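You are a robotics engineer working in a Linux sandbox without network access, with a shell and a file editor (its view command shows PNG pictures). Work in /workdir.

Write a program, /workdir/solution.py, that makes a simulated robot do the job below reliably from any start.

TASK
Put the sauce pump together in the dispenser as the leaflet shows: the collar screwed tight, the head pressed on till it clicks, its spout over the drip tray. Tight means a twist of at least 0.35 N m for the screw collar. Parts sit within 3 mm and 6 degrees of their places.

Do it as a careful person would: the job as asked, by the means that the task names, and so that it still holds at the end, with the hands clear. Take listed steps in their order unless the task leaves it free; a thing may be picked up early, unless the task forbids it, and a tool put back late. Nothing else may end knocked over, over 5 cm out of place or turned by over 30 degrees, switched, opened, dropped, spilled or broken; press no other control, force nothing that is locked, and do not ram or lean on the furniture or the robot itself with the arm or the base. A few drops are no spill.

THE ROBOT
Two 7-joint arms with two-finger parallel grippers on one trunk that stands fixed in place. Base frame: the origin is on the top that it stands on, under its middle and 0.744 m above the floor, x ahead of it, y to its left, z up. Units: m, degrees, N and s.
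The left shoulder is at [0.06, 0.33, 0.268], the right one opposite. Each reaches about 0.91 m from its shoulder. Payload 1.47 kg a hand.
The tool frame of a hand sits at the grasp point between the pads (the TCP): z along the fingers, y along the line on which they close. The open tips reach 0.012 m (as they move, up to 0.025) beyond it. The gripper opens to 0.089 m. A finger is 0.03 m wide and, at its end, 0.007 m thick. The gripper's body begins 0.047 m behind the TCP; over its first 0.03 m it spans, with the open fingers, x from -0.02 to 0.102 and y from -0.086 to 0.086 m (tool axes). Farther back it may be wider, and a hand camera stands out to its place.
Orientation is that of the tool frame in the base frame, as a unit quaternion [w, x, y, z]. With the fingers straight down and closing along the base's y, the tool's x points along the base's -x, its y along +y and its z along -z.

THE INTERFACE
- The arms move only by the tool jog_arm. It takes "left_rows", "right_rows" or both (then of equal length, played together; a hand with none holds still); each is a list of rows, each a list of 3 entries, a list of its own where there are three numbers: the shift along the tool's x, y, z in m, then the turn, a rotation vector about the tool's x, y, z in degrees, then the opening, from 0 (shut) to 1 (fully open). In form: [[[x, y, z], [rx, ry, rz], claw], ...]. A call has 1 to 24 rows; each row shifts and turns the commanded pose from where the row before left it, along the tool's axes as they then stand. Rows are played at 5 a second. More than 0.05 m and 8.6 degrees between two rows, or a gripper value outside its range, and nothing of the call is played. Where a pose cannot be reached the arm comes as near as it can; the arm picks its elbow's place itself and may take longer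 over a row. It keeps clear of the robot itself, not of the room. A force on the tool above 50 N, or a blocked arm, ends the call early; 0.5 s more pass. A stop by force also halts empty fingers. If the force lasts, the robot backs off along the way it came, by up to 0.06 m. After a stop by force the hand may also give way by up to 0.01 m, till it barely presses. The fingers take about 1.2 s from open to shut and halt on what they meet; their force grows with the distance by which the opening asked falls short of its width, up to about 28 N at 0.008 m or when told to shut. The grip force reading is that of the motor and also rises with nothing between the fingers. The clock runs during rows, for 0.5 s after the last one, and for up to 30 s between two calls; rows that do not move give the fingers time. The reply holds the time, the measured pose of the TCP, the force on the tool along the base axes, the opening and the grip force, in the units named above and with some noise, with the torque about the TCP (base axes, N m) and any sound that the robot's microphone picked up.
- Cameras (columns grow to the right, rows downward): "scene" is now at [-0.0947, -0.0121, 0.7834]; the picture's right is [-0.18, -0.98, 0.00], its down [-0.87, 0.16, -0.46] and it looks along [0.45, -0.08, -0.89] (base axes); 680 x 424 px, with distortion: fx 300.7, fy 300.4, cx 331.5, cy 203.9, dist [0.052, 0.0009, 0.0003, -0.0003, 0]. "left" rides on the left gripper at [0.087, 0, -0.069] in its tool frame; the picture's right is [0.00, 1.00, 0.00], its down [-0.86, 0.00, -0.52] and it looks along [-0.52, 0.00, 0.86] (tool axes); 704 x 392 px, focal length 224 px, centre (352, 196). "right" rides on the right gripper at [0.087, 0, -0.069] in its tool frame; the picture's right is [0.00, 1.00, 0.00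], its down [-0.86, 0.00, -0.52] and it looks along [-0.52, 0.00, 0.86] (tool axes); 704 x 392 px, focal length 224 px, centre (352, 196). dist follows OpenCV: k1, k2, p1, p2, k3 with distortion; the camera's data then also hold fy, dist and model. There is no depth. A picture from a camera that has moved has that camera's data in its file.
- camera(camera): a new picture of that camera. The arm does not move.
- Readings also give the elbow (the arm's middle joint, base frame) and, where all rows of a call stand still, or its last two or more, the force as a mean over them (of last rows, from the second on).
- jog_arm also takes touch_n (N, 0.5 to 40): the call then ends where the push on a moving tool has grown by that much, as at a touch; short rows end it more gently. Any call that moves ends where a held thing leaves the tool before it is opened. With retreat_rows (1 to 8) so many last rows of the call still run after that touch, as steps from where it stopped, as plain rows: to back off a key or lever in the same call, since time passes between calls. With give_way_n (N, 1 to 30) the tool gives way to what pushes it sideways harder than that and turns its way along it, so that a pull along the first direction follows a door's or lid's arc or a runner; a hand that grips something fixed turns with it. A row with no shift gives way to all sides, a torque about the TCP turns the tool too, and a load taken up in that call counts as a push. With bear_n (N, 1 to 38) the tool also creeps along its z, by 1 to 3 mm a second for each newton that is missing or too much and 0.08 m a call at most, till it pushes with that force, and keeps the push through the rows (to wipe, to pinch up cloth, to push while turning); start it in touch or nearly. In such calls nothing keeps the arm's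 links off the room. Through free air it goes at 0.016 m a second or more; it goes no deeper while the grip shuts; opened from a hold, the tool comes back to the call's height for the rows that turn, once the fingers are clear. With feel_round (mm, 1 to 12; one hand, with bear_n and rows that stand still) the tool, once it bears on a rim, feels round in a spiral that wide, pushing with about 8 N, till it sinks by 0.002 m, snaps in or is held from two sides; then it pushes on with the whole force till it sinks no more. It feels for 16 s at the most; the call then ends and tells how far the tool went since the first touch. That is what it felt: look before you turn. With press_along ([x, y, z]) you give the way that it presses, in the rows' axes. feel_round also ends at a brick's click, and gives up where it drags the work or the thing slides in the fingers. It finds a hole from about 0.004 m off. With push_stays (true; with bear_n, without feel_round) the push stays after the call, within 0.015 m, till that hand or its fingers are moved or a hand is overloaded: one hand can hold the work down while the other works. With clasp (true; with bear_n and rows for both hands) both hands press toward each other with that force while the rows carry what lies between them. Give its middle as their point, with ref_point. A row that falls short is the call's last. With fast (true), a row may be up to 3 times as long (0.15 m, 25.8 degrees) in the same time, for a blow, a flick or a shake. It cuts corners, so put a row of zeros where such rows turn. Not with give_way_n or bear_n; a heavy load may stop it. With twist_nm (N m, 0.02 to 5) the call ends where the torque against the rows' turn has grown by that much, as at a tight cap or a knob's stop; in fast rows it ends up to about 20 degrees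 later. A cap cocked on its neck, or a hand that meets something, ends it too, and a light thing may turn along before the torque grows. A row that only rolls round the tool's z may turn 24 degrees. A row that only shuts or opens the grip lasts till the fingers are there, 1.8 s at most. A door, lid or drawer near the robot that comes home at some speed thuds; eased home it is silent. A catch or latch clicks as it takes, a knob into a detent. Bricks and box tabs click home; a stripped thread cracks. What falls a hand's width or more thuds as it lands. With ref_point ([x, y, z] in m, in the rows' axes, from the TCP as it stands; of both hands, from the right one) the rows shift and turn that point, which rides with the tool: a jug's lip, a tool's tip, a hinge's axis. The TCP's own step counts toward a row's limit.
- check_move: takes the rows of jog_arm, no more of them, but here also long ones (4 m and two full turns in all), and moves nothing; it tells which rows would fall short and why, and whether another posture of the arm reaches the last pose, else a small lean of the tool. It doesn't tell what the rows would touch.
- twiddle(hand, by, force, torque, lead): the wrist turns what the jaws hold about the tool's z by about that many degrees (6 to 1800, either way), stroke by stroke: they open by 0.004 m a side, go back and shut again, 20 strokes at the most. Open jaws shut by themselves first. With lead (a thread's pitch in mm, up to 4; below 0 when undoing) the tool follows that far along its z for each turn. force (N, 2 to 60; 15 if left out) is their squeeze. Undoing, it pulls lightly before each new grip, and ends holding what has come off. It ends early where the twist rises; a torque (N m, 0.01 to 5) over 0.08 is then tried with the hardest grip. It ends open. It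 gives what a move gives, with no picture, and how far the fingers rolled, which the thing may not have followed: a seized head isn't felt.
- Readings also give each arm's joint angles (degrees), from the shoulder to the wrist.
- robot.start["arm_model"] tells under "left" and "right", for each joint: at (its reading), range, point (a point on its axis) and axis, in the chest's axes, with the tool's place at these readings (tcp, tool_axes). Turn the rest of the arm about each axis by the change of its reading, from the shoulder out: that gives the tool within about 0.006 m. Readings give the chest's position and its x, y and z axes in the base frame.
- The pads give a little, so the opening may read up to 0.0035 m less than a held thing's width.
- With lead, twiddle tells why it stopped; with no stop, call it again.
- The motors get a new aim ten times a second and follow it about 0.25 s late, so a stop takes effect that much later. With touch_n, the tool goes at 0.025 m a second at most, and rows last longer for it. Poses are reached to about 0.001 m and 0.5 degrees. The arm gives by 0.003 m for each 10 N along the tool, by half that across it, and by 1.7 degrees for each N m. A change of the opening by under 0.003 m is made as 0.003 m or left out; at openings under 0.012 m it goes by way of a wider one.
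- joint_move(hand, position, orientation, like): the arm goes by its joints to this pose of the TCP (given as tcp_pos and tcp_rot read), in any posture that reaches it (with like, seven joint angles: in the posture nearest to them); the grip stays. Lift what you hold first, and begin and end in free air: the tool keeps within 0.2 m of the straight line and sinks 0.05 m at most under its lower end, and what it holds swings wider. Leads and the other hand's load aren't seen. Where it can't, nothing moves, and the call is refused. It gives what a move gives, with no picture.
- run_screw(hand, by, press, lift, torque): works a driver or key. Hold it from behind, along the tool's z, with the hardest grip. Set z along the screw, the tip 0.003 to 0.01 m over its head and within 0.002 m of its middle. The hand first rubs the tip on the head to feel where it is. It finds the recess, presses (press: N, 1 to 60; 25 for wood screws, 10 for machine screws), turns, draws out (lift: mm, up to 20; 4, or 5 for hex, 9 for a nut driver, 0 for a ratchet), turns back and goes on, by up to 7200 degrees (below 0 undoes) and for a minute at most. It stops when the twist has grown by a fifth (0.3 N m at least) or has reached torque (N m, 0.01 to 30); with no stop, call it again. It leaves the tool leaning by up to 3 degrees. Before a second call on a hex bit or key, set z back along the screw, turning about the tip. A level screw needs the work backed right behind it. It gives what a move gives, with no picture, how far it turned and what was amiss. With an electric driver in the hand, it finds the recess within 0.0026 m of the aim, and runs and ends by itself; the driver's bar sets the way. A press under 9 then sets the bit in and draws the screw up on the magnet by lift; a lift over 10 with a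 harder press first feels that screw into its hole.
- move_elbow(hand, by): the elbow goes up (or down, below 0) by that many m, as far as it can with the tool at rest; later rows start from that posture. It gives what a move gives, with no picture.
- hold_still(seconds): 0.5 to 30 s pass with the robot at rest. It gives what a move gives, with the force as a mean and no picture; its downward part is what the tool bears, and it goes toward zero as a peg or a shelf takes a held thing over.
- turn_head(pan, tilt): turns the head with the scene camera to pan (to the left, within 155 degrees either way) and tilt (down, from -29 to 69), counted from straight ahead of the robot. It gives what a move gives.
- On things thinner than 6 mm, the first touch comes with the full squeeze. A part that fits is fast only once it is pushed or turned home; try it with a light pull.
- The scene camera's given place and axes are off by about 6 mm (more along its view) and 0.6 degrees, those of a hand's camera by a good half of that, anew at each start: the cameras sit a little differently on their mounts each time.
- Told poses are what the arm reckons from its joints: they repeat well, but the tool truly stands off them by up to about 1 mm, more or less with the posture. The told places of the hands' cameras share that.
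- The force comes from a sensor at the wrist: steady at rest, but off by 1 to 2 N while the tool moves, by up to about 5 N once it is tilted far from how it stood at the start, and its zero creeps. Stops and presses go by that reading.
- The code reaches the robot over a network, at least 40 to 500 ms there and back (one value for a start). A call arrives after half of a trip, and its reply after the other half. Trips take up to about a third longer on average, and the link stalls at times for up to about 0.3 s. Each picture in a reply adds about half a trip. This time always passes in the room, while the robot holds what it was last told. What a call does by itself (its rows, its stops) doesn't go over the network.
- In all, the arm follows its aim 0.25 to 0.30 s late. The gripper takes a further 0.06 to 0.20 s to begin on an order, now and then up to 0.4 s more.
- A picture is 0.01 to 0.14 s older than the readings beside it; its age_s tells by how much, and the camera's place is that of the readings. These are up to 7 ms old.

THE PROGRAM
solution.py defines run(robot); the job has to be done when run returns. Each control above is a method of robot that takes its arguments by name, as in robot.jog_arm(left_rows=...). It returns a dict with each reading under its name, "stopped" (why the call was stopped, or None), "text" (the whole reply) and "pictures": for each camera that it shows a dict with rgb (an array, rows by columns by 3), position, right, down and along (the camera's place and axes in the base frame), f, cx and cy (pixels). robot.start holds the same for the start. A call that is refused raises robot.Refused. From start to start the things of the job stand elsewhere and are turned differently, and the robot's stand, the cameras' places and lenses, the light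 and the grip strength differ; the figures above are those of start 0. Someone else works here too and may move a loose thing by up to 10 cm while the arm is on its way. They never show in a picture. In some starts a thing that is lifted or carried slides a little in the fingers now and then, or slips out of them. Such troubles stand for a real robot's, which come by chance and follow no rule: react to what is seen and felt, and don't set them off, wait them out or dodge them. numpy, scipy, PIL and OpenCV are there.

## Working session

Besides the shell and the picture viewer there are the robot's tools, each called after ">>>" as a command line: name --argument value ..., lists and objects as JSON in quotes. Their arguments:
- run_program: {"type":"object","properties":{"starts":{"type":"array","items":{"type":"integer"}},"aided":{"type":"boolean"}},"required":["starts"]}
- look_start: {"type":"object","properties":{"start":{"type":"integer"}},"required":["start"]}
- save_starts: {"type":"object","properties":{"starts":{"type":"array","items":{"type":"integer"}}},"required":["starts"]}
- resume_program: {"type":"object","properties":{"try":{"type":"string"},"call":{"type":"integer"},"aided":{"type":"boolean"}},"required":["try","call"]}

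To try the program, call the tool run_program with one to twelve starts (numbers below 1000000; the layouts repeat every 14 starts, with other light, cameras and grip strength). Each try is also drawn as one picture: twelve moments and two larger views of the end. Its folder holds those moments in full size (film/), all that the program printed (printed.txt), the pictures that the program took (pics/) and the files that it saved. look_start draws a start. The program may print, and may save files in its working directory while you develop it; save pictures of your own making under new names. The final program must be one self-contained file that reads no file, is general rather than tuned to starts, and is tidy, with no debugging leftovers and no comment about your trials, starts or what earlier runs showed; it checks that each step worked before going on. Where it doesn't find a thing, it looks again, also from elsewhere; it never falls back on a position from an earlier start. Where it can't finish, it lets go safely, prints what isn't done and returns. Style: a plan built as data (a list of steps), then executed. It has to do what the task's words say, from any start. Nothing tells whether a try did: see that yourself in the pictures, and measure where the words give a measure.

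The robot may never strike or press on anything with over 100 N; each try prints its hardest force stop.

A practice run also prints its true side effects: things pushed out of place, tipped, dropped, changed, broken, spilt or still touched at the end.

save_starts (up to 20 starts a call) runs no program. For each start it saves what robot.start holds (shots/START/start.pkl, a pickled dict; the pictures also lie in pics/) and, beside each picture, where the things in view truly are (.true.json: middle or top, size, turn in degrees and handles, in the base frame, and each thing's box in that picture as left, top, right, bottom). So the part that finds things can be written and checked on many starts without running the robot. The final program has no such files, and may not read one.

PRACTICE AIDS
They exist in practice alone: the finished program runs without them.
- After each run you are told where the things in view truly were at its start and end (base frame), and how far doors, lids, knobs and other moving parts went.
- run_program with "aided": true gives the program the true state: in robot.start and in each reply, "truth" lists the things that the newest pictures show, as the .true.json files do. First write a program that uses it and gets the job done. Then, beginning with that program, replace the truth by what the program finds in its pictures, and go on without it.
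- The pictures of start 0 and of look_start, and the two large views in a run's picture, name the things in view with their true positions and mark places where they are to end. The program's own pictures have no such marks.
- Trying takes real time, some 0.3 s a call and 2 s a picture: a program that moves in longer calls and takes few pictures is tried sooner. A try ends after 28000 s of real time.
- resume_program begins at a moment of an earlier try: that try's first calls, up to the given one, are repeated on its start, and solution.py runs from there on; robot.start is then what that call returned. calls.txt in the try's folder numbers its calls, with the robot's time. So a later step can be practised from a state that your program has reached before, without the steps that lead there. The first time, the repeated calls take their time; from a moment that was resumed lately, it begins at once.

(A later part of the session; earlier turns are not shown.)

```bash
cd /workdir && sed -n 561,1095p solution.py
```

```text
    scale = view.focal[0] / np.linalg.norm(thing.middle - view.eye)
    glitter = view.glitter(2 * int(np.clip(0.002 * scale, 1, 4)) + 1)
    points, outward = view.silhouette(thing)
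    outward = outward @ view.pose[:3, :2].T
    inner, shown = view.read(glitter, points - 0.002 * outward + offsets)
    outer = [np.multiply(*view.read(glitter, points + way * outward + offsets))
             for way in (0.003, 0.005)]
    return inner - 0.8 * sum(outer), shown


def search(candidates, views, offsets, measure=support):
    """The candidate and offset that measure best, of equals the least moved, and that measure."""
    scores = np.array([measure(thing, views, offsets) for thing in candidates])
    scores -= 0.001 * np.linalg.norm(offsets, axis=1)
    which, where = np.unravel_index(scores.argmax(), scores.shape)
    return candidates[which].moved(shift(offsets[where])), scores.max()


def likeliest(findings):
    """Of pairs of a thing and its measure, the one that measures best."""
    return max(findings, key=lambda finding: finding[1], default=(None, 0))


def align(thing, views, leeway, axes=np.eye(3), screens=(), calibrate=False,
          reaches=(3, 2, 2, 1.5, 1.5)):
    """Fits the thing's pose to the edges in the views, within a leeway along the given axes.

    With calibrate, the views' common mount is fitted too, also to the fingers that they show.
    """
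    thing = replace(thing)
    stiffness = np.r_[leeway, MOUNT_SLACK if calibrate else slack()] ** -2.0
    gone = np.zeros(12)
    for reach in reaches:
        slopes, offsets, weights = [np.zeros((0, 12))], [[]], [[]]
        for view in views:
            points, normals = view.outline(thing, screens)
            shown = view.shows(points)
            sights = [(points[shown], normals[shown], 1)]
            if calibrate:
                sights.append((*finger_edges(view), 0))
            for points, normals, free in sights:
                if len(points):
                    offset, weight = view.nearest_edges(points, normals, reach)
                    local = (points - view.eye) @ view.pose[:3, :3]
                    pull = normals * view.focal / local[:, 2:]
                    pull = np.c_[pull, -(pull * local[:, :2]).sum(1) / local[:, 2]]
                    push = free * pull @ view.pose[:3, :3].T
                    slopes.append(np.c_[push @ axes, np.cross(points - thing.middle, push) @ axes,
                                        -pull, -np.cross(local, pull)])
                    offsets.append(offset)
                    weights.append(weight ** 2)
        slopes, offsets, weights = (np.concatenate(rows) for rows in (slopes, offsets, weights))
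        step = np.zeros(12)
        for scale in (reach, reach / 2, reach / 3, reach / 4):
            trust = weights / (1 + ((offsets - slopes @ step) / scale) ** 2)
            step = np.linalg.solve(slopes.T * trust @ slopes + np.diag(stiffness),
                                   slopes.T * trust @ offsets - stiffness * gone)
        gone += step
        pivot = frame(axes, thing.middle)
        thing.pose = pivot @ twist(step[:6]) @ inverse(pivot) @ thing.pose
        if calibrate:
            views[0].mount.pose = views[0].mount.pose @ twist(step[6:])
    return thing


def finger_edges(view):
    """The points and normals where a hand camera sees its own fingertips against the scene."""
    own = Thing(fingers(view.width), view.carrier)
    points, outward = view.silhouette(own)
    local = own.local(points)
    depth = np.where(abs(local[:, 1]) > view.width / 2 + 0.004, 0.015, 0.03)
    keep = local[:, 2] > fingertip(view.width) - depth
    return points[keep], outward[keep]


def centre_on_fingers(view):
    """Shifts a hand camera's mount roughly into place: where its dark fingers show best."""
    points, outward = finger_edges(view)
    offsets = grid(*[span(-0.012, 0.012, 0.0008)] * 3)
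    brightness, steps = np.log(view.tone.max(2) + 0.05), []
    for some in np.array_split(offsets @ view.pose[:3, :3].T, 30):
        step = view.step_across(brightness, points - some[:, None], outward, 1.5)
        steps += list(np.clip(step, -0.4, 0.4).sum(1))
    view.mount.pose = view.mount.pose @ shift(offsets[np.argmin(steps)])
    view.uncover()


# ---------------------------------------------------------------- the robot's body

# Capsules in mm.  Links: (link, end, end, radius) of the right arm stretched upward.
LINKS = (
    (0, (0, 0, 10), (0, 0, 150), 48), (0, (-50, 0, 45), (-85, 0, 45), 25),
    (1, (0, 0, 160), (0, -8, 240), 47), (1, (0, -22, 268), (0, 35, 268), 52),
    (2, (0, 78, 268), (0, 78, 375), 48), (2, (0, 60, 385), (0, 0, 390), 48),
    (2, (0, 0, 400), (0, 0, 450), 46), (3, (0, 0, 450), (52, 30, 550), 46),
    (3, (52, 35, 561), (52, -15, 561), 46), (4, (52, -58, 561), (0, -50, 615), 44),
    (4, (-15, -50, 630), (-25, 5, 640), 46), (4, (-25, 0, 640), (-25, 0, 745), 46),
    (5, (-25, -10, 760), (-25, -55, 820), 32), (5, (-25, -55, 830), (-25, -50, 903), 38),
    (6, (-25, -20, 903), (-25, 20, 903), 44), (6, (-25, 0, 903), (-101, 0, 905), 45),
    (6, (-101, 0, 895), (-101, 0, 965), 44))
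# The gripper with its camera, in the tool frame.
GRIPPER = (
    ((0, 0, -170), (0, 0, -150), 40), ((0, 48, -165), (0, 48, -165), 12),
    ((0, -48, -165), (0, -48, -165), 12), ((0, -14, -125), (0, 14, -125), 40),
    ((0, -22, -92), (0, 22, -92), 31), ((0, -30, -67), (0, 30, -67), 23),
    ((-36, 0, -92), (-36, 0, -108), 20), ((88, -4, -80), (88, 4, -80), 19),
    ((35, 0, -122), (80, 0, -87), 9))
MAST = (((0, 0, 10), (0, 0, 65), 50), ((35, 0, 120), (-70, 0, 120), 35),
        ((-10, 0, 130), (-150, 0, 740), 25))
HEAD_BALL = (-0.14, 0, 0.78, 0.12)
TOOL = 7
LINK_MARGIN, GRIPPER_MARGIN, FINGER_MARGIN = 0.012, 0.006, 0.0005
ELBOW_SWINGS = (0, -30, 30, -60, 60)


def capsule(one, other, radius):
    """Balls (x, y, z, radius in m) that fill a capsule given in mm."""
    count = int(np.ceil(np.linalg.norm(np.subtract(one, other)) / (0.8 * radius))) + 1
    return np.c_[np.linspace(one, other, count), np.full(count, radius)] / 1000


def finger_balls(width):
    """Balls that fill both fingers and their linkage, in the tool frame."""
    y, z = 500 * width, 1000 * fingertip(width)
    plate = grid(np.linspace(-11, 11, 4), [y + 4], np.linspace(z - 36, z - 4, 5), [4]) / 1000
    back = grid((-6, 6), [y + 8], (z - 24, z - 33), [7]) / 1000
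    knuckles = np.linspace((0, y + 12, z - 48, 14), (0, y + 30, z - 78, 14), 4) / 1000
    one = np.vstack([plate, back, knuckles, (0, y / 2000 + 0.035, -0.08, 0.014)])
    return np.vstack([one, one * (1, -1, 1, 1)])


def filling(shape):
    """Balls that fill a part, in its own frame."""
    balls = []
    for solid in shape.solids:
        low, high = solid.corners.min(0), solid.corners.max(0)
        radius = (high - low).min() / 2
        counts = np.ceil((high - low) / radius - 1.01).astype(int)
        balls.append(grid(*map(np.linspace, low + radius, high - radius, counts), [radius]))
    return np.vstack(balls)


def gaps(balls, others):
    """For each ball, the gap to the nearest of the others."""
    a, b = balls[..., :3].astype(np.float32), others[..., :3].astype(np.float32)
    square = a @ np.swapaxes(-2 * b, -1, -2)
    square += (a * a).sum(-1)[..., None] + 1e-6
    square += (b * b).sum(-1)[..., None, :]
    distance = np.sqrt(square, out=square)
    distance -= others[..., None, :, 3]
    return distance.min(-1) - balls[..., 3]


MAST_BALLS = np.vstack([capsule(*entry) for entry in MAST])
GRIPPER_BALLS = np.vstack([capsule(*entry) for entry in GRIPPER])


class Arm:
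    """Kinematics and bulk of one arm.  Postures are rows of seven joint angles."""

    def __init__(self, model, chest):
        self.limits = np.array(model["range"], float)
        self.axes, self.points, undo = [], [], np.eye(4)
        for axis, point, angle in zip(unit(np.array(model["axis"])), model["point"] + chest,
                                      model["at"]):
            self.axes.append(undo[:3, :3] @ axis)
            self.points.append(carry(undo, point[None])[0])
            undo = undo @ shift(point) @ turn(axis, -angle) @ shift(-point)
        self.axes, self.points = np.array(self.axes), np.array(self.points)
        axes = Rotation.from_matrix(np.transpose(model["tool_axes"])).as_matrix()
        self.stretched = undo @ frame(axes, model["tcp"] + chest)
        self.base = self.points[0] * (1, 1, 0)
        mirror = (1, -np.sign(self.base[1]), 1, 1)
        capsules = [capsule(*entry[1:]) * mirror + np.r_[self.base, 0] for entry in LINKS]
        self.link_balls = np.vstack(capsules)
        self.link_of = np.repeat([entry[0] for entry in LINKS], [len(c) for c in capsules])
        self.column = np.vstack([capsule((0, 0, 10), (0, 0, 240), 50), (0, 0, 0.28, 0.068)])
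        self.column[:, :3] += self.base

    def frames(self, postures):
        """How each link has moved from the stretched posture; last, the tool's pose."""
        frames = [np.broadcast_to(np.eye(4), postures.shape[:-1] + (4, 4))]
        for joint, (axis, point) in enumerate(zip(self.axes, self.points)):
            motion = turn(axis, postures[..., joint])
            motion[..., :3, 3] = point - motion[..., :3, :3] @ point
            frames.append(frames[-1] @ motion)
        frames[TOOL] = frames[TOOL] @ self.stretched
        return np.stack(frames, -3)

    def tool(self, postures):
        return self.frames(postures)[..., TOOL, :, :]

    def balls(self, postures, width, load=np.zeros((0, 4))):
        """The arm's balls in each posture, and each ball's link and safety margin."""
        groups = (self.link_balls, GRIPPER_BALLS, finger_balls(width), load)
        balls = np.vstack(groups)
        links = np.r_[self.link_of, [TOOL] * (len(balls) - len(self.link_of))]
        margins = np.repeat((LINK_MARGIN, GRIPPER_MARGIN, FINGER_MARGIN, 0), list(map(len, groups)))
        frames = self.frames(postures)
        placed = np.tile(balls, postures.shape[:-1] + (1, 1))
        for link in range(1, TOOL + 1):
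            own = links == link
            placed[..., own, :3] = carry(frames[..., link, :, :], balls[own, :3])
        return placed, links, margins

    def solve(self, goals, postures, freedom=np.ones(7), rounds=8):
        """Postures near the given ones that put the tool at the goals, and which are usable."""
        for _ in range(rounds):
            frames = self.frames(postures)
            tool, rotations = frames[:, TOOL], frames[:, :TOOL, :3, :3]
            axes = np.einsum("njab,jb->nja", rotations, self.axes)
            points = np.einsum("njab,jb->nja", rotations, self.points) + frames[:, :TOOL, :3, 3]
            slope = np.concatenate([np.cross(axes, tool[:, None, :3, 3] - points), 0.2 * axes], 2)
            slope *= freedom[:, None]
            turned = Rotation.from_matrix(goals[:, :3, :3] @ tool[:, :3, :3].transpose(0, 2, 1))
            error = np.c_[goals[:, :3, 3] - tool[:, :3, 3], 0.2 * turned.as_rotvec()]
            miss = np.linalg.norm(error, axis=1)
            damping = (1e-5 + 0.1 * miss ** 2)[:, None, None] * np.eye(6)
            square = slope.transpose(0, 2, 1) @ slope
            step = slope @ np.linalg.solve(square + damping, error[..., None])
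            postures = postures + np.degrees(step[..., 0]) * freedom
        return postures, miss < 5e-4

    def postures(self, goals, swings=ELBOW_SWINGS):
        """Elbow-up postures for the goals, one for each swing, and the goal each one is for."""
        which = np.repeat(np.arange(len(goals)), len(swings))
        goals, swing = goals[which], np.tile(swings, len(goals))
        wrist = goals[:, :3, 3] - 0.2465 * goals[:, :3, 2] - self.base
        reach, way = np.hypot(wrist[:, 0], wrist[:, 1]), self.axes[0, 2]
        shoulder = np.interp(reach, (0.15, 0.7), (-45, 45))
        elbow = np.interp(reach, (0.15, 0.7), (150, 55))
        seeds = np.c_[way * (heading(wrist) + swing), shoulder, -way * swing, elbow, 0 * swing,
                      180 - shoulder - elbow, 0 * swing]
        roll = heading((inverse(self.tool(seeds)) @ goals)[:, :3, 0])
        seeds[:, 6] = roll * (self.axes[6] @ self.stretched[:3, 2])
        postures, reached = self.solve(goals, seeds, np.array([1, 1, 0.05, 1, 1, 1, 1]), 16)
        postures = wrap(postures)
        usable = reached & np.isfinite(self.strain(postures))
        return postures[usable], which[usable]

    def strain(self, postures):
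        """The cost of awkward postures; infinite near a joint's end, stretched or wrist-locked."""
        room = np.minimum(postures - self.limits[:, 0], self.limits[:, 1] - postures).min(-1)
        room = np.minimum.reduce([room - 14, postures[..., 3] - 30, abs(postures[..., 5]) - 10])
        cost = np.exp(-np.maximum(room, 0) / 12) + (abs(postures[..., [2, 4]]).sum(-1) / 120) ** 2
        return np.where(room > 0, cost, np.inf)


# ---------------------------------------------------------------- the room

CAN = Shape("can", DISPENSER.solids[2:], DISPENSER.rims)
NEIGHBOURS_HEIGHT = 0.33
FURNITURE_BELIEF = 0.25


class Room:
    """What is known of the counter and of the things on it."""

    def __init__(self, dispenser, bases):
        self.dispenser = dispenser
        self.leaflet = self.stand = None
        self.feet = [Thing(FOOT, shift(base)) for base in bases]
        self.loose = {}  # the parts on the counter
        self.fitted = {}  # the poses, in the dispenser's frame, of the parts that are in it
        self.lost = {}  # where parts that have gone missing were last
        self.refuted = []  # parts that seemed to be there till the fingers closed
        self.views = []  # the close views taken before any part is touched

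    @property
    def top(self):
        return self.dispenser.pose[2, 3] - 0.003

    @property
    def clutter(self):
        """How high above the counter a part may stand, seen or not."""
        return 0.008 + (PLUNGER if BARREL in self.fitted else BARREL).height

    @property
    def furniture(self):
        things = [self.dispenser, *self.feet]
        things += [Thing(TENT, self.leaflet.pose)] if self.leaflet else []
        return things + ([self.stand] if self.stand else [])

    @property
    def pump(self):
        return [Thing(shape, self.dispenser.pose @ pose) for shape, pose in self.fitted.items()]

    @property
    def things(self):
        return [*self.furniture, *self.pump, *self.loose.values()]

    def lose(self, shape, way=0):
        """Notes that a part has to be looked for again, about that way from where it was."""
        self.lost[shape] = self.loose.pop(shape).middle + way

    def cells(self, step, border=0.0):
        """Points that cover the counter."""
        xs, ys = (span(low + border, high - border, step) for low, high in (DEPTH, LENGTH))
        return carry(self.dispenser.pose, grid(xs, ys, [-0.003]))

    def floor(self, point):
        """The height of what a small thing at this place would rest on."""
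        heights = [self.top]
        for thing in self.furniture:
            for solid in thing.shape.solids:
                level = np.r_[thing.local(point)[:2], solid.middle[2]]
                if solid.colour == FLOOR and solid.distance(level) < 0:
                    heights.append(thing.pose[2, 3] + solid.corners[:, 2].max())
        return max(heights)

    def distance(self, points, skip=()):
        """Distance from the things, the wall and what may stand beyond the counter's ends."""
        x, y, z = np.moveaxis(self.dispenser.local(points), -1, 0)
        beyond = np.maximum(LENGTH[1] + 0.05 - abs(y), z - NEIGHBOURS_HEIGHT)
        distances = [thing.distance(points) for thing in self.things if thing.shape not in skip]
        return np.min([x - DEPTH[0] - 0.012, beyond, *distances], axis=0)


def find_dispenser(view):
    """The best guess at the dispenser in a wide view, and its support."""
    tiles = [Thing(CAN, shift(place)) for place in grid(span(-.2, .9, .1), span(-.8, .8, .1), [0])]
    cans = [search([tile], [view], patch(0.048, 0.004))
            for tile in tiles if view.shows(tile.middle)]
    fits = []
    for can, _ in sorted(cans, key=lambda entry: -entry[1])[:8]:
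        turned = [Thing(DISPENSER, can.pose @ turn(Z, angle)) for angle in range(0, 360, 6)]
        dispenser, _ = search(turned, [view], patch(0.003, 0.003))
        dispenser = align(dispenser, [view], slack(.01, .01, .0003, rz=5))
        fits.append((dispenser, support(dispenser, [view])[0]))
    return likeliest(fits)


def find_leaflet(room, views):
    """The leaflet, as the pale card behind the dispenser, and its support."""
    behind = room.dispenser.pose @ shift((-0.28, 0, -0.003))
    turned = [Thing(LEAFLET, behind @ turn(Z, 90 + angle)) for angle in span(-40, 40, 2.5)]
    offsets = grid(span(-.15, .15, .0075), span(-.24, .24, .0075), [0]) @ behind[:3, :3].T
    return refit(search(turned, views, offsets, pallor)[0], views, pallor)


def find_stand(room, view):
    """The drying stand, sought where the counter is blue, and its support; or none."""
    places = room.cells(0.01, border=0.03)
    around = places[:, None] + patch(0.03, 0.015)
    places = places[np.multiply(*view.read(view.blueness, around)).mean(1) > 0.2]
    if len(places) == 0:
        return None, 0
    turned = [Thing(STAND, pose) for pose in turn(Z, span(0, 175, 5))]
    rough, blue = search(turned, [view], places, azure)
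    turned = [Thing(STAND, rough.pose @ turn(Z, end + angle))
              for end in (0, 180) for angle in span(-12, 12, 3)]
    offsets = grid(span(-.06, .06, .003), span(-.018, .018, .003), [0]) @ rough.pose[:3, :3].T
    stand, _ = refit(search(turned, [view], offsets)[0], [view])
    return stand, support(stand, [view], strictness=0.8)[0] * min(blue / 0.5, 1)


def refit(thing, views, measure=support):
    """A piece of furniture fitted to the views from near its pose, and its support."""
    turned = [Thing(thing.shape, thing.pose @ turn(Z, angle)) for angle in span(-3, 3, 1)]
    thing, _ = search(turned, views, patch(0.03, 0.003), measure)
    thing = align(thing, views, slack(.003, .003, .001, rz=1))
    return thing, measure(thing, views)[0]


# ---------------------------------------------------------------- moving the hands

TOUCH = 4  # N
ROUTE_MARGIN = 0.02
BATCH = 128  # postures that are checked at once, to spare memory
SELF_GUARD = (.07, .11, .2, .21), (.007, 0, 0, .012)  # by height, the gap the robot keeps to itself
BASE_GUARD = capsule((15, 0, 25), (15, 0, 100), 60)  # what it keeps out of round an arm's base
JOINT_LEVERS = np.array([1, 1, 0.7, 0.7, 0.5, 0.4, 0.2])  # how much each joint sweeps


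def sweep(one, other):
    return np.linalg.norm((one - other) * JOINT_LEVERS, axis=-1)


def between(one, other, step):
    return np.linspace(one, other, int(np.ceil(sweep(one, other) / step)) + 1)


def upright_postures(rolls):
    """A lattice of postures with the tool pointing down."""
    lattice = grid(span(-160, 160, 20), span(-50, 30, 20), span(50, 130, 20), rolls)
    base, shoulder, elbow, roll = lattice.T
    wrist = 180 - shoulder - elbow
    return np.c_[base, shoulder, 0 * base, elbow, 0 * base, wrist, roll][wrist < 150]


class Hand(Arm):
    """One arm with its gripper and camera."""

    def __init__(self, rig, name):
        start = rig.reply
        super().__init__(start["arm_model"][name], np.array(start["chest position"]))
        self.rig, self.name = rig, name
        self.claw = min(1.0, self.width / FULL_OPENING)
        self.load = None  # the part that is held, in the tool frame
        self.errand = None  # the errand on which it was taken
        self.grip = 0.0  # the opening at which it was gripped
        self.perch = self.pose[:3, 3]  # where the hand last was in free air
        self.mount = Mount(inverse(self.pose) @ told_pose(start["pictures"][name]))
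        self.shunned = []  # postures that the arm could not be brought to
        self.lookouts = np.zeros((0, 7))  # postures for looking at the counter

    def reading(self, key):
        return np.array(self.rig.reply[f"{self.name}_{key}"], float)

    @property
    def posture(self):
        return self.reading("joint angles")

    @property
    def width(self):
        return float(self.reading("gripper_width"))

    @property
    def pose(self):
        rotation = Rotation.from_quat(np.roll(self.reading("tcp_rot"), -1))
        return frame(rotation.as_matrix(), self.reading("tcp_pos"))

    @property
    def bulk(self):
        return self.balls(self.posture, self.width)[0]

    @property
    def other(self):
        return next(hand for hand in self.rig.hands if hand is not self)

    def room_to_spare(self, postures, width, load=None, level=None, alone=False):
        """For each posture and ball, the gap beyond its margin to the nearest obstacle.

        Given a level, the hand has to stay that far above the counter.  Alone, the other
        arm is taken to have made way.
        """
        if len(postures) > BATCH:
            return np.vstack([self.room_to_spare(postures[k:k + BATCH], width, load, level, alone)
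                              for k in range(0, len(postures), BATCH)])
        room = self.rig.room
        carried = filling(load.shape) if load else np.zeros((0, 4))
        if load:
            carried[:, :3] = carry(load.pose, carried[:, :3])
        balls, links, margins = self.balls(postures, width, carried)
        gap = room.distance(balls[..., :3]) - balls[..., 3]
        height = balls[..., 2] - balls[..., 3] - room.top
        if level is None:
            height[:, margins <= FINGER_MARGIN] = 1
        height[:, links > 3] -= level or 0
        robot = np.vstack([MAST_BALLS, HEAD_BALL, self.other.column if alone else self.other.bulk,
                           *(BASE_GUARD + np.r_[hand.base, 0] for hand in self.rig.hands)])
        robot[:, 3] += np.interp(robot[:, 2], *SELF_GUARD)
        gap = np.minimum.reduce([gap, height, gaps(balls, robot)])
        for far, near in ((links == TOOL, links <= 3), ((links > 4) & (links < TOOL), links <= 2)):
            gap[:, far] = np.minimum(gap[:, far], gaps(balls[:, far], balls[:, near]))
        return (gap - margins)[:, links > 1]

    def cost(self, postures, width, **conditions):
        """How awkward and cramped postures are; infinite where they touch or failed twice."""
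        spare = self.room_to_spare(postures, width, alone=True, **conditions)
        cramp = np.sqrt(np.exp(-np.maximum(spare, 0) / 0.005).sum(1))
        misgiving = self.misgiving(postures)
        cost = self.strain(postures) + cramp + 5 * misgiving
        return np.where((spare.min(1) > 0) & (misgiving < 1.9), cost, np.inf)

    def misgiving(self, postures):
        """How near postures are to those that have failed."""
        return sum((np.exp(-sweep(postures, failed) / 15) for failed in self.shunned),
                   np.zeros(len(postures)))

    def approaches(self, poses, lift, width):
        """For each tool pose, the cost of coming down the lift to it, and the first posture."""
        postures, which = self.postures(poses)
        costs = np.zeros(len(which))
        for share in (0, 0.2, 0.5, 1):
            if len(which):
                goals = shift(share * lift) @ poses[which]
                postures, reached = self.solve(goals, postures, rounds=5)
                costs += np.where(reached, self.cost(postures, width), np.inf) / 4
                postures, which, costs = (a[np.isfinite(costs)] for a in (postures, which, costs))
        best, starts = np.full(len(poses), np.inf), np.zeros((len(poses), 7))
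        order = np.argsort(-costs)
        best[which[order]], starts[which[order]] = costs[order], postures[order]
        return best, starts

    def route(self, goal):
        """Postures that lead to the goal with straight, free ways between them."""
        ends = np.array([self.posture, goal])
        level = 0.07 if self.load else self.rig.room.clutter

        def spare(postures):
            return self.room_to_spare(postures, self.width, self.load, level).min(1)

        def free(postures):
            allowed = at_ends - 0.003 + 0.0004 * sweep(postures[:, None], ends)
            return spare(postures) >= np.minimum(allowed.min(1), ROUTE_MARGIN)

        def passable(one, other):
            return free(between(one, other, 2)).all()

        at_ends = spare(ends)
        if passable(*ends):
            return [goal]
        steps = grid((-.08, 0, .08), (-.08, 0, .08), (0.03, 0.1, 0.2))
        nearby = [self.solve(shift(steps) @ self.tool(end), np.tile(end, (len(steps), 1)))[0]
                  for end in ends]
        nodes = np.vstack([*nearby, upright_postures(np.r_[ends[:, 6], -120, 0, 120])])
        nodes = nodes[np.isfinite(self.strain(nodes)) & (self.misgiving(nodes) < 0.5)]
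        nodes = np.vstack([ends, nodes[free(nodes)]])
        lengths = np.array([sweep(node, nodes) for node in nodes]) + 5
        close = lengths <= np.sort(lengths)[:, min(30, len(nodes) - 1), None]
        close[:2] = True
        lengths *= close | close.T
        proven = set()
        for _ in range(400):
            total, before = dijkstra(lengths ** 1.3, indices=1, return_predecessors=True)
            if not np.isfinite(total[0]):
                break
            path = [0]
            while path[-1] != 1:
                path.append(before[path[-1]])
            for a, b in set(zip(path, path[1:])) - proven:
                if not passable(nodes[a], nodes[b]):
                    lengths[a, b] = lengths[b, a] = 0
                    break
                proven.add((a, b))
            else:
                for k in reversed(range(1, len(path) - 1)):
                    if passable(nodes[path[k - 1]], nodes[path[k + 1]]):
                        del path[k]
                return nodes[path[1:]]
        self.shunned.append(goal)
        raise Setback(f"there is no free way for the {self.name} arm")

    def act(self, control, **arguments):
```

```bash
cd /workdir && sed -n 1290,1900p solution.py | head -c 29500
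```

```text
            aside, depth = aside + more, depth + max(more, 0) * np.tan(angle)
        corner = shift((side * aside, 0, self.shape.height - depth))
        pad = shift((side * 0.015, 0, -fingertip(self.width)))
        tool = self.end @ turn(Z, spin) @ corner @ DOWN @ turn(Y, tilt) @ pad
        return tool, self.shape.height - depth

    def grasps(self, pose, tilt):
        """The grasps at a tilt in which the fingers close level on the part in a pose."""
        if self.by_ends:
            axle = shift(self.shape.height / 2 * Z) @ turn(Z, heading(pose[2]) + tilt)
            short = max(0.015 * np.sin(np.radians(abs(tilt))) - 0.007, -0.003)
            back = shift(-(fingertip(self.width) + short) * Z)
            return axle @ turn(X, (90, -90)) @ turn(Y, -90) @ back
        pose = pose @ self.end
        if abs(lean(pose) - abs(tilt)) > 70:
            spins = []
        elif lean(pose) > 45:
            spins = [heading(-pose[2]) + (180 if tilt > 0 else 0)]
        elif self.shape is HEAD and self.depth > OVER_SPOUT:
            spins = ALONG_SPOUT if self.by_foot and tilt else ACROSS_SPOUT
        else:
            spins = SPINS
        lying = lean(pose) > 45 or (self.by_foot and tilt != 0)  # now, or where it is set down
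        return np.array([self.grasp(spin, tilt, lying)[0] for spin in spins])


@dataclass
class Errand:
    """One hand's way of taking a part from where it is to a place."""
    cost: float
    hand: Hand
    part: Part
    thing: Thing
    grasp: np.ndarray  # the tool in the part's frame
    lift: np.ndarray  # from the grasp to where the hand hovers
    departure: np.ndarray  # the posture in which it hovers there
    place: np.ndarray = None  # the part's pose where it is let go
    arrival: np.ndarray = None  # the posture in which it hovers over that


def gaps_along(room, thing, ways):
    """The gap between a part and what is round it, at ten stages of each of the straight ways."""
    balls = filling(thing.shape)
    balls[:, :3] = carry(thing.pose, balls[:, :3])
    robot = np.vstack([MAST_BALLS, *(foot.pose[:, 3] * (1, 1, 0, 0) + capsule(*LINKS[0][1:])
                                     for foot in room.feet)])
    stages = ways[:, None, None] * span(0.1, 1, 0.1)[:, None, None]
    path = balls + np.pad(stages, [(0, 0)] * 3 + [(0, 1)])
    gap = room.distance(path[..., :3], [thing.shape]) - path[..., 3]
    return np.minimum(gap, gaps(path, robot)).min(2)


def way_out(room, thing):
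    """The lift, as upright as may be, on which a part keeps clear of what is round it."""
    lifts = patch(0.04, 0.02) + LIFT * Z
    cramp = np.exp(-gaps_along(room, thing, lifts) / 0.004).sum(1)
    return lifts[np.argmin(cramp + 20 * np.linalg.norm(lifts[:, :2], axis=1))]


def blindness(hand, thing, poses):
    """The share of a part that other things hide from the camera of a hand in each pose."""
    others = [other for other in hand.rig.room.things if other.shape is not thing.shape
              and other.distance(thing.middle[None])[0] < 0.11]
    points = carry(thing.pose, thing.shape.corners[::7])
    eyes = np.repeat((poses @ hand.mount.pose)[:, :3, 3], len(points), axis=0)
    hidden = np.zeros(len(eyes), bool)
    for other in others:
        hidden |= other.hides(np.tile(points, (len(poses), 1)), eyes)
    return hidden.reshape(len(poses), -1).mean(1)


def takings(hand, part, thing, tilt):
    """A hand's ways to take the part with the fingers at a tilt."""
    return ways_down(hand, part, thing, part.grasps(thing.pose, tilt))


def ways_down(hand, part, thing, grasps):
    """A hand's ways of coming down to the grasps, as errands with no end yet."""
    if len(grasps) == 0:
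        return []
    lift = way_out(hand.rig.room, thing)
    costs, departures = hand.approaches(thing.pose @ grasps, lift, part.opening)
    slant = 180 - lean(thing.pose @ grasps)
    costs += 3 * blindness(hand, thing, shift(0.03 * Z) @ thing.pose @ grasps) + (slant / 25) ** 2
    costs += 0.002 * sweep(departures, hand.posture)
    return [Errand(cost, hand, part, thing, grasp, lift, departure)
            for cost, grasp, departure in zip(costs, grasps, departures) if np.isfinite(cost)]


def completed(errands, places, rise):
    """The best of one hand's errands when they end at one of the places."""
    if not errands:
        return None
    hand, part = errands[0].hand, errands[0].part
    if part.shape is not HEAD and not part.shoved:
        places = (places[:, None] @ turn(Z, SPINS)).reshape(-1, 4, 4)
    poses = places[:, None] @ np.array([errand.grasp for errand in errands])
    where, which = np.nonzero((abs(poses[..., 2, 1]) < 0.1) & (poses[..., 2, 2] < 0))
    _, first, alike = np.unique(poses[where, which].round(4) + 0.0, True, True, axis=0)
    if len(first) == 0:
        return None
    costs, arrivals = hand.approaches(poses[where, which][first], rise * Z, part.opening)
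    costs, arrivals = costs[alike.ravel()], arrivals[alike.ravel()]
    costs += np.array([errand.cost for errand in errands])[which]
    costs += 0.002 * sweep(arrivals, np.array([errand.departure for errand in errands])[which])
    best = costs.argmin()
    if not np.isfinite(costs[best]):
        return None
    return replace(errands[which[best]], cost=costs[best], place=places[where[best]],
                   arrival=arrivals[best])


def either_way(thing):
    """The thing; if it lies and its ends are alike, also the same thing end for end."""
    if lean(thing.pose) < 45 or thing.shape not in (SPRING, RING):
        return [thing]
    return [thing, end_for_end(thing)]


def cheapest(errands):
    return min(filter(None, errands), key=lambda errand: errand.cost, default=None)


def best_errand(rig, part, thing, ending, steepest):
    """The cheapest errand for a part, steeper tilts being tried only while they may pay."""
    best = None
    for tilt in sorted({*TILTS, *-TILTS}, key=abs):
        if abs(tilt) > steepest or (best and best.cost < EASY + (tilt / 12) ** 2):
            break
        places, rise = ending(part.grasp(0, tilt, lean(thing.pose) > 45)[1])
        best = cheapest([best, *(completed(takings(hand, part, variant, tilt), places, rise)
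                                 for hand in rig.ready for variant in either_way(thing))])
    return best


def errand_to_pump(rig, part, thing):
    """The best way to take the part straight to the dispenser, if there is one."""
    def ending(free_length):
        foot = max(part.seat, part.ledge + 0.0025 - free_length)
        return part.seated(rig.room, foot - part.seat).pose[None], part.entry + 0.03 - foot

    return best_errand(rig, part, thing, ending, part.tilt)


def errand_to_spot(rig, part, thing, spot):
    """The best way to stand the part upright on a spot, if there is one."""
    places = shift(spot) @ turn(Z, span(0, 315, 45) if part.shape is HEAD else [0])
    return best_errand(rig, part, thing, lambda _: (places, LIFT), 60)


def free_spots(rig, thing):
    """Some roomy spots on the counter, those that both hands reach well first."""
    spots = rig.room.cells(0.05, border=0.08)
    raised = np.c_[spots + 0.06 * Z, np.zeros(len(spots))]
    robot = np.vstack([MAST_BALLS, *(hand.column for hand in rig.hands)])
    free = rig.room.distance(spots + 0.01 * Z, [thing.shape])
    spots = spots[(free > 0.06) & (gaps(raised, robot) > 0.1)]
    costs = np.linalg.norm(spots - 0.38 * X, axis=1)
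    costs += 0.4 * np.linalg.norm(spots - thing.middle, axis=1)
    return spots[np.argsort(costs)[:24:3]]


def errand_to_stand(rig, part, thing):
    """A way to stand the part up where it can be taken to the dispenser, if there is one."""
    best = None
    for spot in free_spots(rig, thing):
        errand = errand_to_spot(rig, part, thing, spot)
        if errand and errand_to_pump(rig, part, Thing(part.shape, errand.place)):
            best = cheapest([best, errand])
            if best.cost < EASY:
                break
    return best


def ways_to_take(rig, parts, thing, tilts):
    """For each hand, its ways to take the thing by any of the holds, tilted to either side."""
    holds = list(itertools.product(parts, either_way(thing), {*tilts, *np.negative(tilts)}))
    return [[errand for hold in holds for errand in takings(hand, *hold)] for hand in rig.ready]


def ways_to_lay(rig, part, thing):
    """Ways to take an awkward part, the plainest first, each with how it is to rest after."""
    shallow = replace(part, depth=OVER_SPOUT)
    if lean(thing.pose) > 135:
        sides = [Thing(part.shape, frame(resting(part.shape, rest).pose[:3, :3], thing.middle))
                 for rest in FALLEN[part.shape][:-1]]
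        yield ways_to_take(rig, [part.inverted], thing, (30, 45, 60)), sides
        yield ways_to_take(rig, [part.inverted], thing, [0]), [thing]
        yield ways_to_take(rig, [shallow.inverted], thing, TILTS), [thing]
    elif lean(thing.pose) > 45:
        deepest = 0.036 if part.shape in (SPRING, PLUNGER) else part.depth
        holds = [replace(part, depth=depth) for depth in span(part.depth, deepest, 0.006)]
        for tilts in ([90], (75, 105), (60, 120)):
            yield ways_to_take(rig, holds, thing, tilts), [thing]
        if part.shape in (SPRING, COLLAR, RING):
            endwise = replace(part, by_ends=True, width=part.shape.height)
            yield ways_to_take(rig, [endwise], thing, (0, 15, 30, 45)), [thing]
    elif part.shape is HEAD:
        yield ways_to_take(rig, [shallow], thing, TILTS), [thing]


def onward_errand(rig, part, thing, spot):
    """The next step toward the dispenser for a part that lies on a spot, if there is one."""
    if lean(thing.pose) > 135:
        return cheapest(itertools.chain(*ways_to_take(rig, [part.inverted], thing, [45])))
    return errand_to_pump(rig, part, thing) or errand_to_spot(rig, part, thing, spot)


def errand_to_lay(rig, part, thing):
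    """A way to lay an awkward part down where it is easier to take, if there is one."""
    for ways, rests in ways_to_lay(rig, part, thing):
        best, spots = None, free_spots(rig, thing)
        for spot, rest, angle in itertools.product(spots, rests, range(0, 360, 72)):
            laid = settled(rig.room, rest.moved(shift(spot) @ turn(Z, angle) @ shift(-rest.middle)))
            errand = cheapest(completed(way, laid.pose[None], LIFT) for way in ways)
            onward = errand and onward_errand(rig, part, laid, spot)
            if onward:
                best = cheapest([best, replace(errand, cost=errand.cost + onward.cost)])
                if best.cost < cheapest(itertools.chain(*ways)).cost + 2 * EASY:
                    break
        if best:
            return best
    return None


def errand_to_clear(rig, part, thing):
    """A way to take a close neighbour out of the part's way, if there is one."""
    others = [other for other in rig.room.loose.values() if other.shape is not part.shape]
    for other in sorted(others, key=lambda other: other.distance(thing.middle[None])[0]):
        if other.distance(thing.middle[None])[0] < 0.06:
            job = rig, PARTS[other.shape], other
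            errand = errand_to_stand(*job) or errand_to_lay(*job)
            if errand:
                return errand
    return None


def poses_behind(room, thing, way, aside):
    """Tool poses, in the part's frame, with the back of the shut fingers just behind it."""
    ahead, balls = turn(Z, heading(way)), filling(thing.shape)
    x, y, _ = (carry(thing.pose, balls[:, :3]) @ ahead[:3, :3]).T
    line = np.average(y, weights=balls[:, 3] ** 3) + aside
    rear = (x - 1.2 * balls[:, 3])[abs(y - line) < 0.02 + balls[:, 3]].min()
    heel, back, spin = grid(span(-60, 60, 20), (0, 20, 40), (-90, 90)).T
    poses = turn(X, heel) @ turn(Y, -back) @ turn(Z, spin) @ DOWN
    tips = carry(poses, fingers(0).corners)
    places = np.c_[rear - 0.005 - tips[..., 0].max(1),
                   line - (fingertip(0) - 0.008) * poses[:, 1, 2],
                   room.floor(thing.middle) + 0.004 - tips[..., 2].min(1)]
    return inverse(thing.pose) @ ahead @ shift(places) @ poses


def ways_to_room(room, thing):
    """The free level ways that lead a part to where it has more room, the best first."""
    ways = np.vstack([IN_PLACE, circle(0, SHOVE, 16)])
    gap = gaps_along(room, thing.moved(shift(0.002 * Z)), ways)
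    x, y, _ = room.dispenser.local(thing.middle + ways).T
    ease = np.minimum.reduce([gap[:, -1], (DEPTH[1] - x) / 2, (LENGTH[1] - abs(y)) / 2])
    ease += sum(foot.distance(thing.middle + ways, horizon=0.25) for foot in room.feet) / 4
    return [ways[k] for k in np.argsort(-ease)
            if ease[k] > ease[0] and gap[k].min() > min(gap[0, 0], 0) - 0.002]


def errand_to_shove(rig, part, thing):
    """A way to push the part along the counter out of a tight place, if there is one."""
    room, part = rig.room, replace(part, shoved=True)
    ways = ways_to_room(room, thing)
    for way, aside in [*itertools.product(ways, (0, -0.012, 0.012)),
                       *itertools.product(ways, (-0.02, 0.02))]:
        poses = poses_behind(room, thing, way, aside)
        starts = [ways_down(hand, part, thing, poses) for hand in rig.ready]
        room.loose[part.shape] = shoved = thing.moved(shift(way))
        errand = cheapest(completed(start, shoved.pose[None], LIFT) for start in starts)
        room.loose[part.shape] = thing
        if errand:
            return errand
    return None


def next_errand(rig, part):
    """The errand that best gets the part on toward the pump, and whether it gets it there."""
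    for way in (errand_to_pump, errand_to_stand, errand_to_lay, errand_to_clear, errand_to_shove):
        errand = way(rig, part, rig.room.loose[part.shape])
        if errand:
            return errand, way is errand_to_pump
    rig.room.lose(part.shape)
    raise Setback(f"no hand can take the {part.shape.name} where it lies")


LID, NECK, RIM, STEM = .0945, .11, .1245, .1715  # the tops of can, neck, barrel and plunger
PARTS = {part.shape: part for part in (
    Part(BARREL, width=.0384, depth=.011, entry=NECK, engaged=.022, seat=.0175, ledge=NECK),
    Part(BALL, width=.014, depth=.0115, entry=RIM, engaged=.13, seat=.049, ledge=RIM, tilt=45),
    Part(SPRING, width=.022, depth=.012, entry=RIM, engaged=.112, seat=.064, ledge=RIM),
    Part(PLUNGER, width=.012, depth=.028, entry=RIM, engaged=.1225, seat=.106, ledge=RIM, tilt=30),
    Part(COLLAR, width=.0507, depth=.014, entry=STEM, engaged=.111, seat=.1, ledge=LID, tilt=20),
    Part(RING, width=.0243, depth=.011, entry=STEM, engaged=.131, seat=.128, ledge=.128, tilt=20),
    Part(HEAD, width=.0359, depth=.012, entry=STEM, engaged=.169, seat=.16, ledge=.142, tilt=20))}


# ---------------------------------------------------------------- finding the parts

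TILE = 0.03
CAP = Shape("head without its spout", HEAD.solids[:2])
# The least likeness that is believed; the parts that are surest to tell come first.
BELIEF = {RING: .27, HEAD: .25, COLLAR: .33, BARREL: .28, PLUNGER: .29, SPRING: .34, BALL: .4}
UPRIGHT = (0, 0)
# How else each part may come to rest: how far it then leans, and toward which of its sides.
FALLEN = {HEAD: ((82, 82), (82, -82), (180, 0)), RING: ((90, 0),), COLLAR: ((90, 0), (180, 0)),
          BARREL: ((86.3, 0),), PLUNGER: ((97.7, 0),), SPRING: ((90, 0),), BALL: ()}


def likeness(thing, views, offsets=IN_PLACE):
    """How well the views bear out a part, shifted by each offset."""
    if thing.shape is SPRING:
        return sparkle(thing, views, offsets, 0.8)
    edges = support(thing, views, offsets, 0.6)
    if thing.shape is BALL:
        return sparkle(thing, views, offsets, 0.8) * np.minimum(0.5 + 2 * edges, 1)
    if thing.shape in (RING, HEAD, CAP):
        return edges * np.minimum(verdure(thing, views, offsets) / 0.5, 1)
    return edges


def facing(views, point, count=4):
    """The views that show a place best."""
    def distance(view):
        return np.linalg.norm(point - view.eye)

    around = point + patch(0.015, 0.005)
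    views = sorted((view for view in views if view.shows(around).sum() > 4), key=distance)
    return [view for view in views[:count] if distance(view) < min(0.52, distance(views[0]) + 0.12)]


def in_plain_sight(thing, view, distance):
    """Whether the view shows nearly all of the thing from no farther than the distance."""
    return (np.linalg.norm(thing.middle - view.eye) < distance
            and view.shows(view.outline(thing)[0]).mean() > 0.75)


def stirred_tiles(room, views, height):
    """The counter's tiles over which the views agree on something at a height, surest first."""
    cells = room.cells(0.006, border=0.02) + (height + 0.003) * Z
    votes = np.zeros((2, len(cells)))
    for view in views:
        reach = 0.015 * view.focal[0] / max(view.eye[2] - cells[0, 2], 0.11)
        stir, shown = view.read(view.stir(reach), cells)
        weight = shown * sharpness(np.linalg.norm(cells - view.eye, axis=1))
        votes += [weight * stir, weight]
    votes = votes[0] / (votes[1] + 0.1) - 0.4
    tiles, which = np.unique(np.rint(cells[votes > 0, :2] / TILE), axis=0, return_inverse=True)
    tiles = tiles[np.argsort(-np.bincount(which.ravel(), votes[votes > 0] ** 2))]
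    return np.c_[tiles * TILE, np.full(len(tiles), room.top)]


def settled(room, thing):
    """The part set down on the floor under it."""
    return thing.moved(shift((room.floor(thing.middle) - thing.corners[:, 2].min()) * Z))


def swivelled(thing, angles):
    """The thing turned by each angle about the upright through its middle."""
    return [thing.moved(shift(thing.middle) @ turn(Z, angle) @ shift(-thing.middle))
            for angle in angles]


def end_for_end(thing):
    return Thing(thing.shape, thing.pose @ shift(thing.shape.height * Z) @ turn(X, 180))


def pinned(room, thing, views, reach=0.004):
    """A part fitted to the views from near its pose, and its likeness."""
    views = facing(views, thing.middle + thing.shape.height / 2 * Z)
    turns = [0] if lean(thing.pose) < 5 and thing.shape is not HEAD else span(-12, 12, 4)
    for step in (reach / 4, 0.0004):
        things = [settled(room, turned) for turned in swivelled(thing, turns)]
        thing, _ = search(things, views, patch(4 * step, step), likeness)
        turns = turns[::2] / 4 if len(turns) > 1 else turns
    if thing.shape not in (BALL, SPRING):
        thing = align(thing, views, slack(.001, .001, .0003, rz=2), reaches=(2, 1.5, 1.5))
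    return thing, likeness(thing, views)[0]


def resting(shape, rest):
    """A part about the origin in a way of resting; the head, for a start, without its spout."""
    model, (slope, side) = CAP if shape is HEAD else shape, rest
    return Thing(model, turn(Y, slope) @ turn(Z, -side) @ shift(-model.height / 2 * Z))


def discounted(room, shape, thing, score):
    """A finding, worth less for each time that the fingers found no such part there."""
    misses = sum(other.shape is shape and np.linalg.norm(other.middle - thing.middle) < 0.01
                 and other.pose[:3, 2] @ thing.pose[:3, 2] > 0.9 for other in room.refuted)
    return thing, score * 0.8 ** misses


def spotted(room, shape, rest, views, tiles):
    """The best pose on the tiles for a part in a way of resting, and its likeness."""
    headings = range(0, 180 if shape in (RING, SPRING) else 360, 15) if rest[0] % 180 else [0]
    found = [(None, 0)]
    for tile in tiles:
        thing = settled(room, resting(shape, rest).moved(shift(tile)))
        near = facing(views, thing.middle + np.ptp(thing.corners[:, 2]) / 2 * Z, 3)
        finding = search(swivelled(thing, headings), near, patch(TILE / 2, 0.003), likeness)
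        found.append(discounted(room, shape, *finding))
    found.sort(key=lambda entry: -entry[1])
    for k, (thing, score) in enumerate(found[:3]):
        if score > 0.5 * BELIEF[shape]:
            if shape is HEAD:
                spouts = swivelled(Thing(HEAD, thing.pose), range(0, 360, 5))
                thing, _ = search(spouts, facing(views, thing.middle), patch(0.002, 0.002))
            found[k] = discounted(room, shape, *pinned(room, thing, views))
    return likeliest(found[:3])


def sought(room, shape, views, thorough):
    """The best pose in the views for a part, and its likeness.

    Unless the search is thorough, the part is tried as fallen only where it seems to stand.
    """
    found = []
    for rest in (UPRIGHT, *FALLEN[shape]):
        tiles = [thing.middle for thing, score in found[:1] if score > BELIEF[shape]]
        if thorough or rest == UPRIGHT:
            stirred = stirred_tiles(room, views, np.ptp(resting(shape, rest).corners[:, 2]) - 0.003)
            tiles += list(stirred if rest == UPRIGHT else stirred[:12])
        found.append(spotted(room, shape, rest, views, tiles))
    standing, fallen = found[0], likeliest(found[1:])
    return fallen if fallen[1] > 1.1 * standing[1] else standing


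def blank_out(room, views, shape, sparing=None):
    """Blanks out in the views all that is known and could be taken for a part of that shape."""
    things = [thing for thing in room.things if thing.shape is not shape]
    things.append(Thing(FITTINGS, room.dispenser.pose))
    if shape in (BARREL, PLUNGER, COLLAR):  # these are told by their edges alone
        things += [Thing(FOOTPLATE, foot.pose) for foot in room.feet]
    for view in views:
        view.cover(things, sparing=sparing)


def recognise(room, views, shapes):
    """Searches the views for those parts: notes the ones that are sure, and guesses at the rest."""
    guesses = {}
    for thorough, shape in itertools.product((False, True), BELIEF):
        if shape in shapes and shape not in room.loose and (thorough or shape not in room.lost):
            blank_out(room, views, shape)
            thing, score = sought(room, shape, views, thorough)
            if score > 0.75 * BELIEF[shape]:
                guesses.setdefault(shape, thing)
            if score > BELIEF[shape]:
                blank_out(room, views, shape, thing)
                reach = 0.32 * (score / BELIEF[shape]) ** 0.5
                witnesses = sum(in_plain_sight(thing, view, reach)
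                                for view in facing(views, thing.middle))
                doubtful = lean(thing.pose) > 45 or (shape is SPRING and shape in room.lost)
                if witnesses >= (2 if doubtful else 1):
                    room.loose[shape] = thing
    return [thing for shape, thing in guesses.items() if shape not in room.loose]


def review(room, views, target=None):
    """Fits the target part to new views; seeks it and its neighbours if the last lacks them."""
    for shape, thing in list(room.loose.items()):
        blank_out(room, views, shape, thing)
        near = np.linalg.norm(thing.middle - views[-1].eye) < 0.4
        if shape is target or (near and views[-1].shows(thing.corners).mean() > 0.85):
            fitted, score = pinned(room, thing, views)
            if shape is COLLAR:  # its ends can be told apart only where one faces the camera
                other, rival = pinned(room, end_for_end(thing), views)
                fitted = other if rival > 1.08 * score else fitted
            score = likeness(fitted, views[-1:])[0]
            if score < (0.75 if shape is target else 0.5) * BELIEF[shape]:
                room.lose(shape)
                recognise(room, views[-1:], {shape})
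            elif shape is target:
                room.loose[shape] = fitted


# ---------------------------------------------------------------- looking round

LOOK_HEIGHT = 0.21
MOST_VIEWS = 16


def sharpness(distance):
    """How surely a hand camera would show the smallest part from a distance."""
    return np.clip((0.52 - distance) / 0.2, 0, 1)


def unblocked(room, eye, points, balls):
    """Which points neither the furniture nor the robot's balls hide from the eye."""
    rays, middles = points - eye, balls[:, :3] - eye
    along = np.clip(unit(rays) @ middles.T, 0, np.linalg.norm(rays, axis=1)[:, None])
    free = (unit(rays)[:, None] * along[..., None] - middles) ** 2 @ np.ones(3) > balls[:, 3] ** 2
    return free.all(1) & ~np.any([thing.hides(points, eye) for thing in room.furniture], axis=0)


def plan_lookouts(rig):
    """Gives each hand the postures from which it can safely look down on the counter."""
    places = shift(rig.room.cells(0.08) + LOOK_HEIGHT * Z)
    poses = (places[:, None] @ turn(Z, span(0, 315, 45)) @ DOWN).reshape(-1, 4, 4)
    for hand in rig.hands:
        postures, _ = hand.postures(poses, swings=[0])
        spare = hand.room_to_spare(postures, FULL_OPENING, level=rig.room.clutter, alone=True)
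        apart = np.linalg.norm((hand.tool(postures)[:, :3, 3] - hand.other.base)[:, :2], axis=1)
        hand.lookouts = postures[(spare.min(1) > ROUTE_MARGIN) & (apart > 0.25)
                                 & (hand.strain(postures) < 0.5)]


def best_lookouts(hand, points, worth, earlier):
    """The hand's lookouts with their merit: what they show of the points, from a new side."""
    cameras = hand.tool(hand.lookouts) @ hand.mount.pose
    x, y, z = np.moveaxis(carry(inverse(cameras), points), -1, 0)
    framed = (abs(x) < 1.3 * z) & (abs(y + 0.1 * z) < 0.66 * z)
    gains = worth * framed * sharpness(np.sqrt(x * x + y * y + z * z))
    gains /= (1 + sweep(hand.lookouts, hand.posture) / 250 + hand.misgiving(hand.lookouts))[:, None]
    for view in earlier:
        change = np.linalg.norm((cameras - view.pose)[:, :3] @ (0, 0.1, 0, 1), axis=1)
        gains *= np.minimum(change / 0.12, 1)[:, None]
    found = []
    for k in np.argsort(-gains.sum(1))[:120]:
        near, posture = gains[k] > 0, hand.lookouts[k]
        free = unblocked(hand.rig.room, cameras[k, :3, 3], points[near], hand.blinds(posture))
        found.append((gains[k, near] @ free, hand, posture))
    return found


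def look_at(hands, points, worth, earlier):
    """Takes the best new view of the points that one of the hands can get to."""
    options = [entry for hand in hands for entry in best_lookouts(hand, points, worth, earlier)]
    for _, hand, posture in sorted(options, key=lambda entry: -entry[0])[:24:4]:
        try:
            hand.visit(posture)
            return hand.look()
        except Setback as setback:
            print(f"Going to look: {setback}.")
    raise Setback("no hand can get to a place to look from")


def calibrate(hand):
    """Finds the camera's true place from the fingers and from views of the dispenser."""
    room, views = hand.rig.room, []
    points = carry(room.dispenser.pose, np.vstack([SCREWS + 0.004 * Z, circle(0.113, 0.06, 8)]))
    for _ in range(3):
        views.append(look_at([hand], points, 1, views))
        if len(views) == 1:
            centre_on_fingers(views[0])
            room.dispenser, _ = refit(room.dispenser, views)
        room.dispenser = align(room.dispenser, views, slack(.01, .01, .01, rz=2), calibrate=True)
        for view in views:
            view.uncover()
    return views


def survey(rig, wanted, centre, spread, views):
    """Looks round, nearer the centre first, until the wanted parts are found."""
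    room, others, guesses = rig.room, set(rig.room.loose), []
    cells = room.cells(0.03, border=0.015) + 0.012 * Z
    for _ in range(MOST_VIEWS):
        if views:
            review(room, views[-1:])
            guesses = [thing for thing in recognise(room, views, wanted | others)
                       if thing.shape in wanted]
            if wanted <= set(room.loose):
                return
        points = np.vstack([cells, *(thing.middle for thing in guesses)])
        worth = np.exp(-np.linalg.norm(points - centre, axis=1) / spread)
        guessed = np.arange(len(points)) >= len(cells)
        worth[guessed] = 0.1 * worth.sum()
        for view in views:
            seen = view.shows(points) * sharpness(np.linalg.norm(points - view.eye, axis=1))
            worth *= 1 - np.where(guessed, 0.6, 0.95) * seen
        views.append(look_at(rig.ready, points, worth, views))
    # A guess will do for now, as each part gets a close look before it is taken.
    room.loose.update({thing.shape: thing for thing in guesses})
    missing = wanted - set(room.loose)
    if missing:
        raise Setback("I cannot find the " + ", ".join(shape.name for shape in missing))


# ---------------------------------------------------------------- handling the parts


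def carried(hand):
    return hand.load.moved(hand.pose)


def bring(hand, pose, pace=0.025, **stops):
    """Moves the held part in a straight line to a pose; tells why it stopped early, if it did."""
    return hand.glide(pose @ inverse(hand.load.pose), pace, **stops)


def size_up(hand, errand, views):
    """Takes a closer look at the part, and gives the pose in which to grasp it."""
    room, shape = hand.rig.room, errand.thing.shape
    missed_before = shape in room.lost
    views.append(hand.look())
    review(room, views, shape)
    if shape not in room.loose:
        if missed_before:
            hand.shunned.append(errand.departure)
        raise Setback(f"the {shape.name} is not where it was")
    thing = room.loose[shape]
    if np.linalg.norm(thing.corners - errand.thing.corners, axis=1).max() > 0.012:
        raise Setback(f"the {shape.name} has moved")
    return thing.pose @ errand.grasp


def come_down(errand):
    """Goes to the part and brings the fingers down beside it, checking on it twice on the way."""
```

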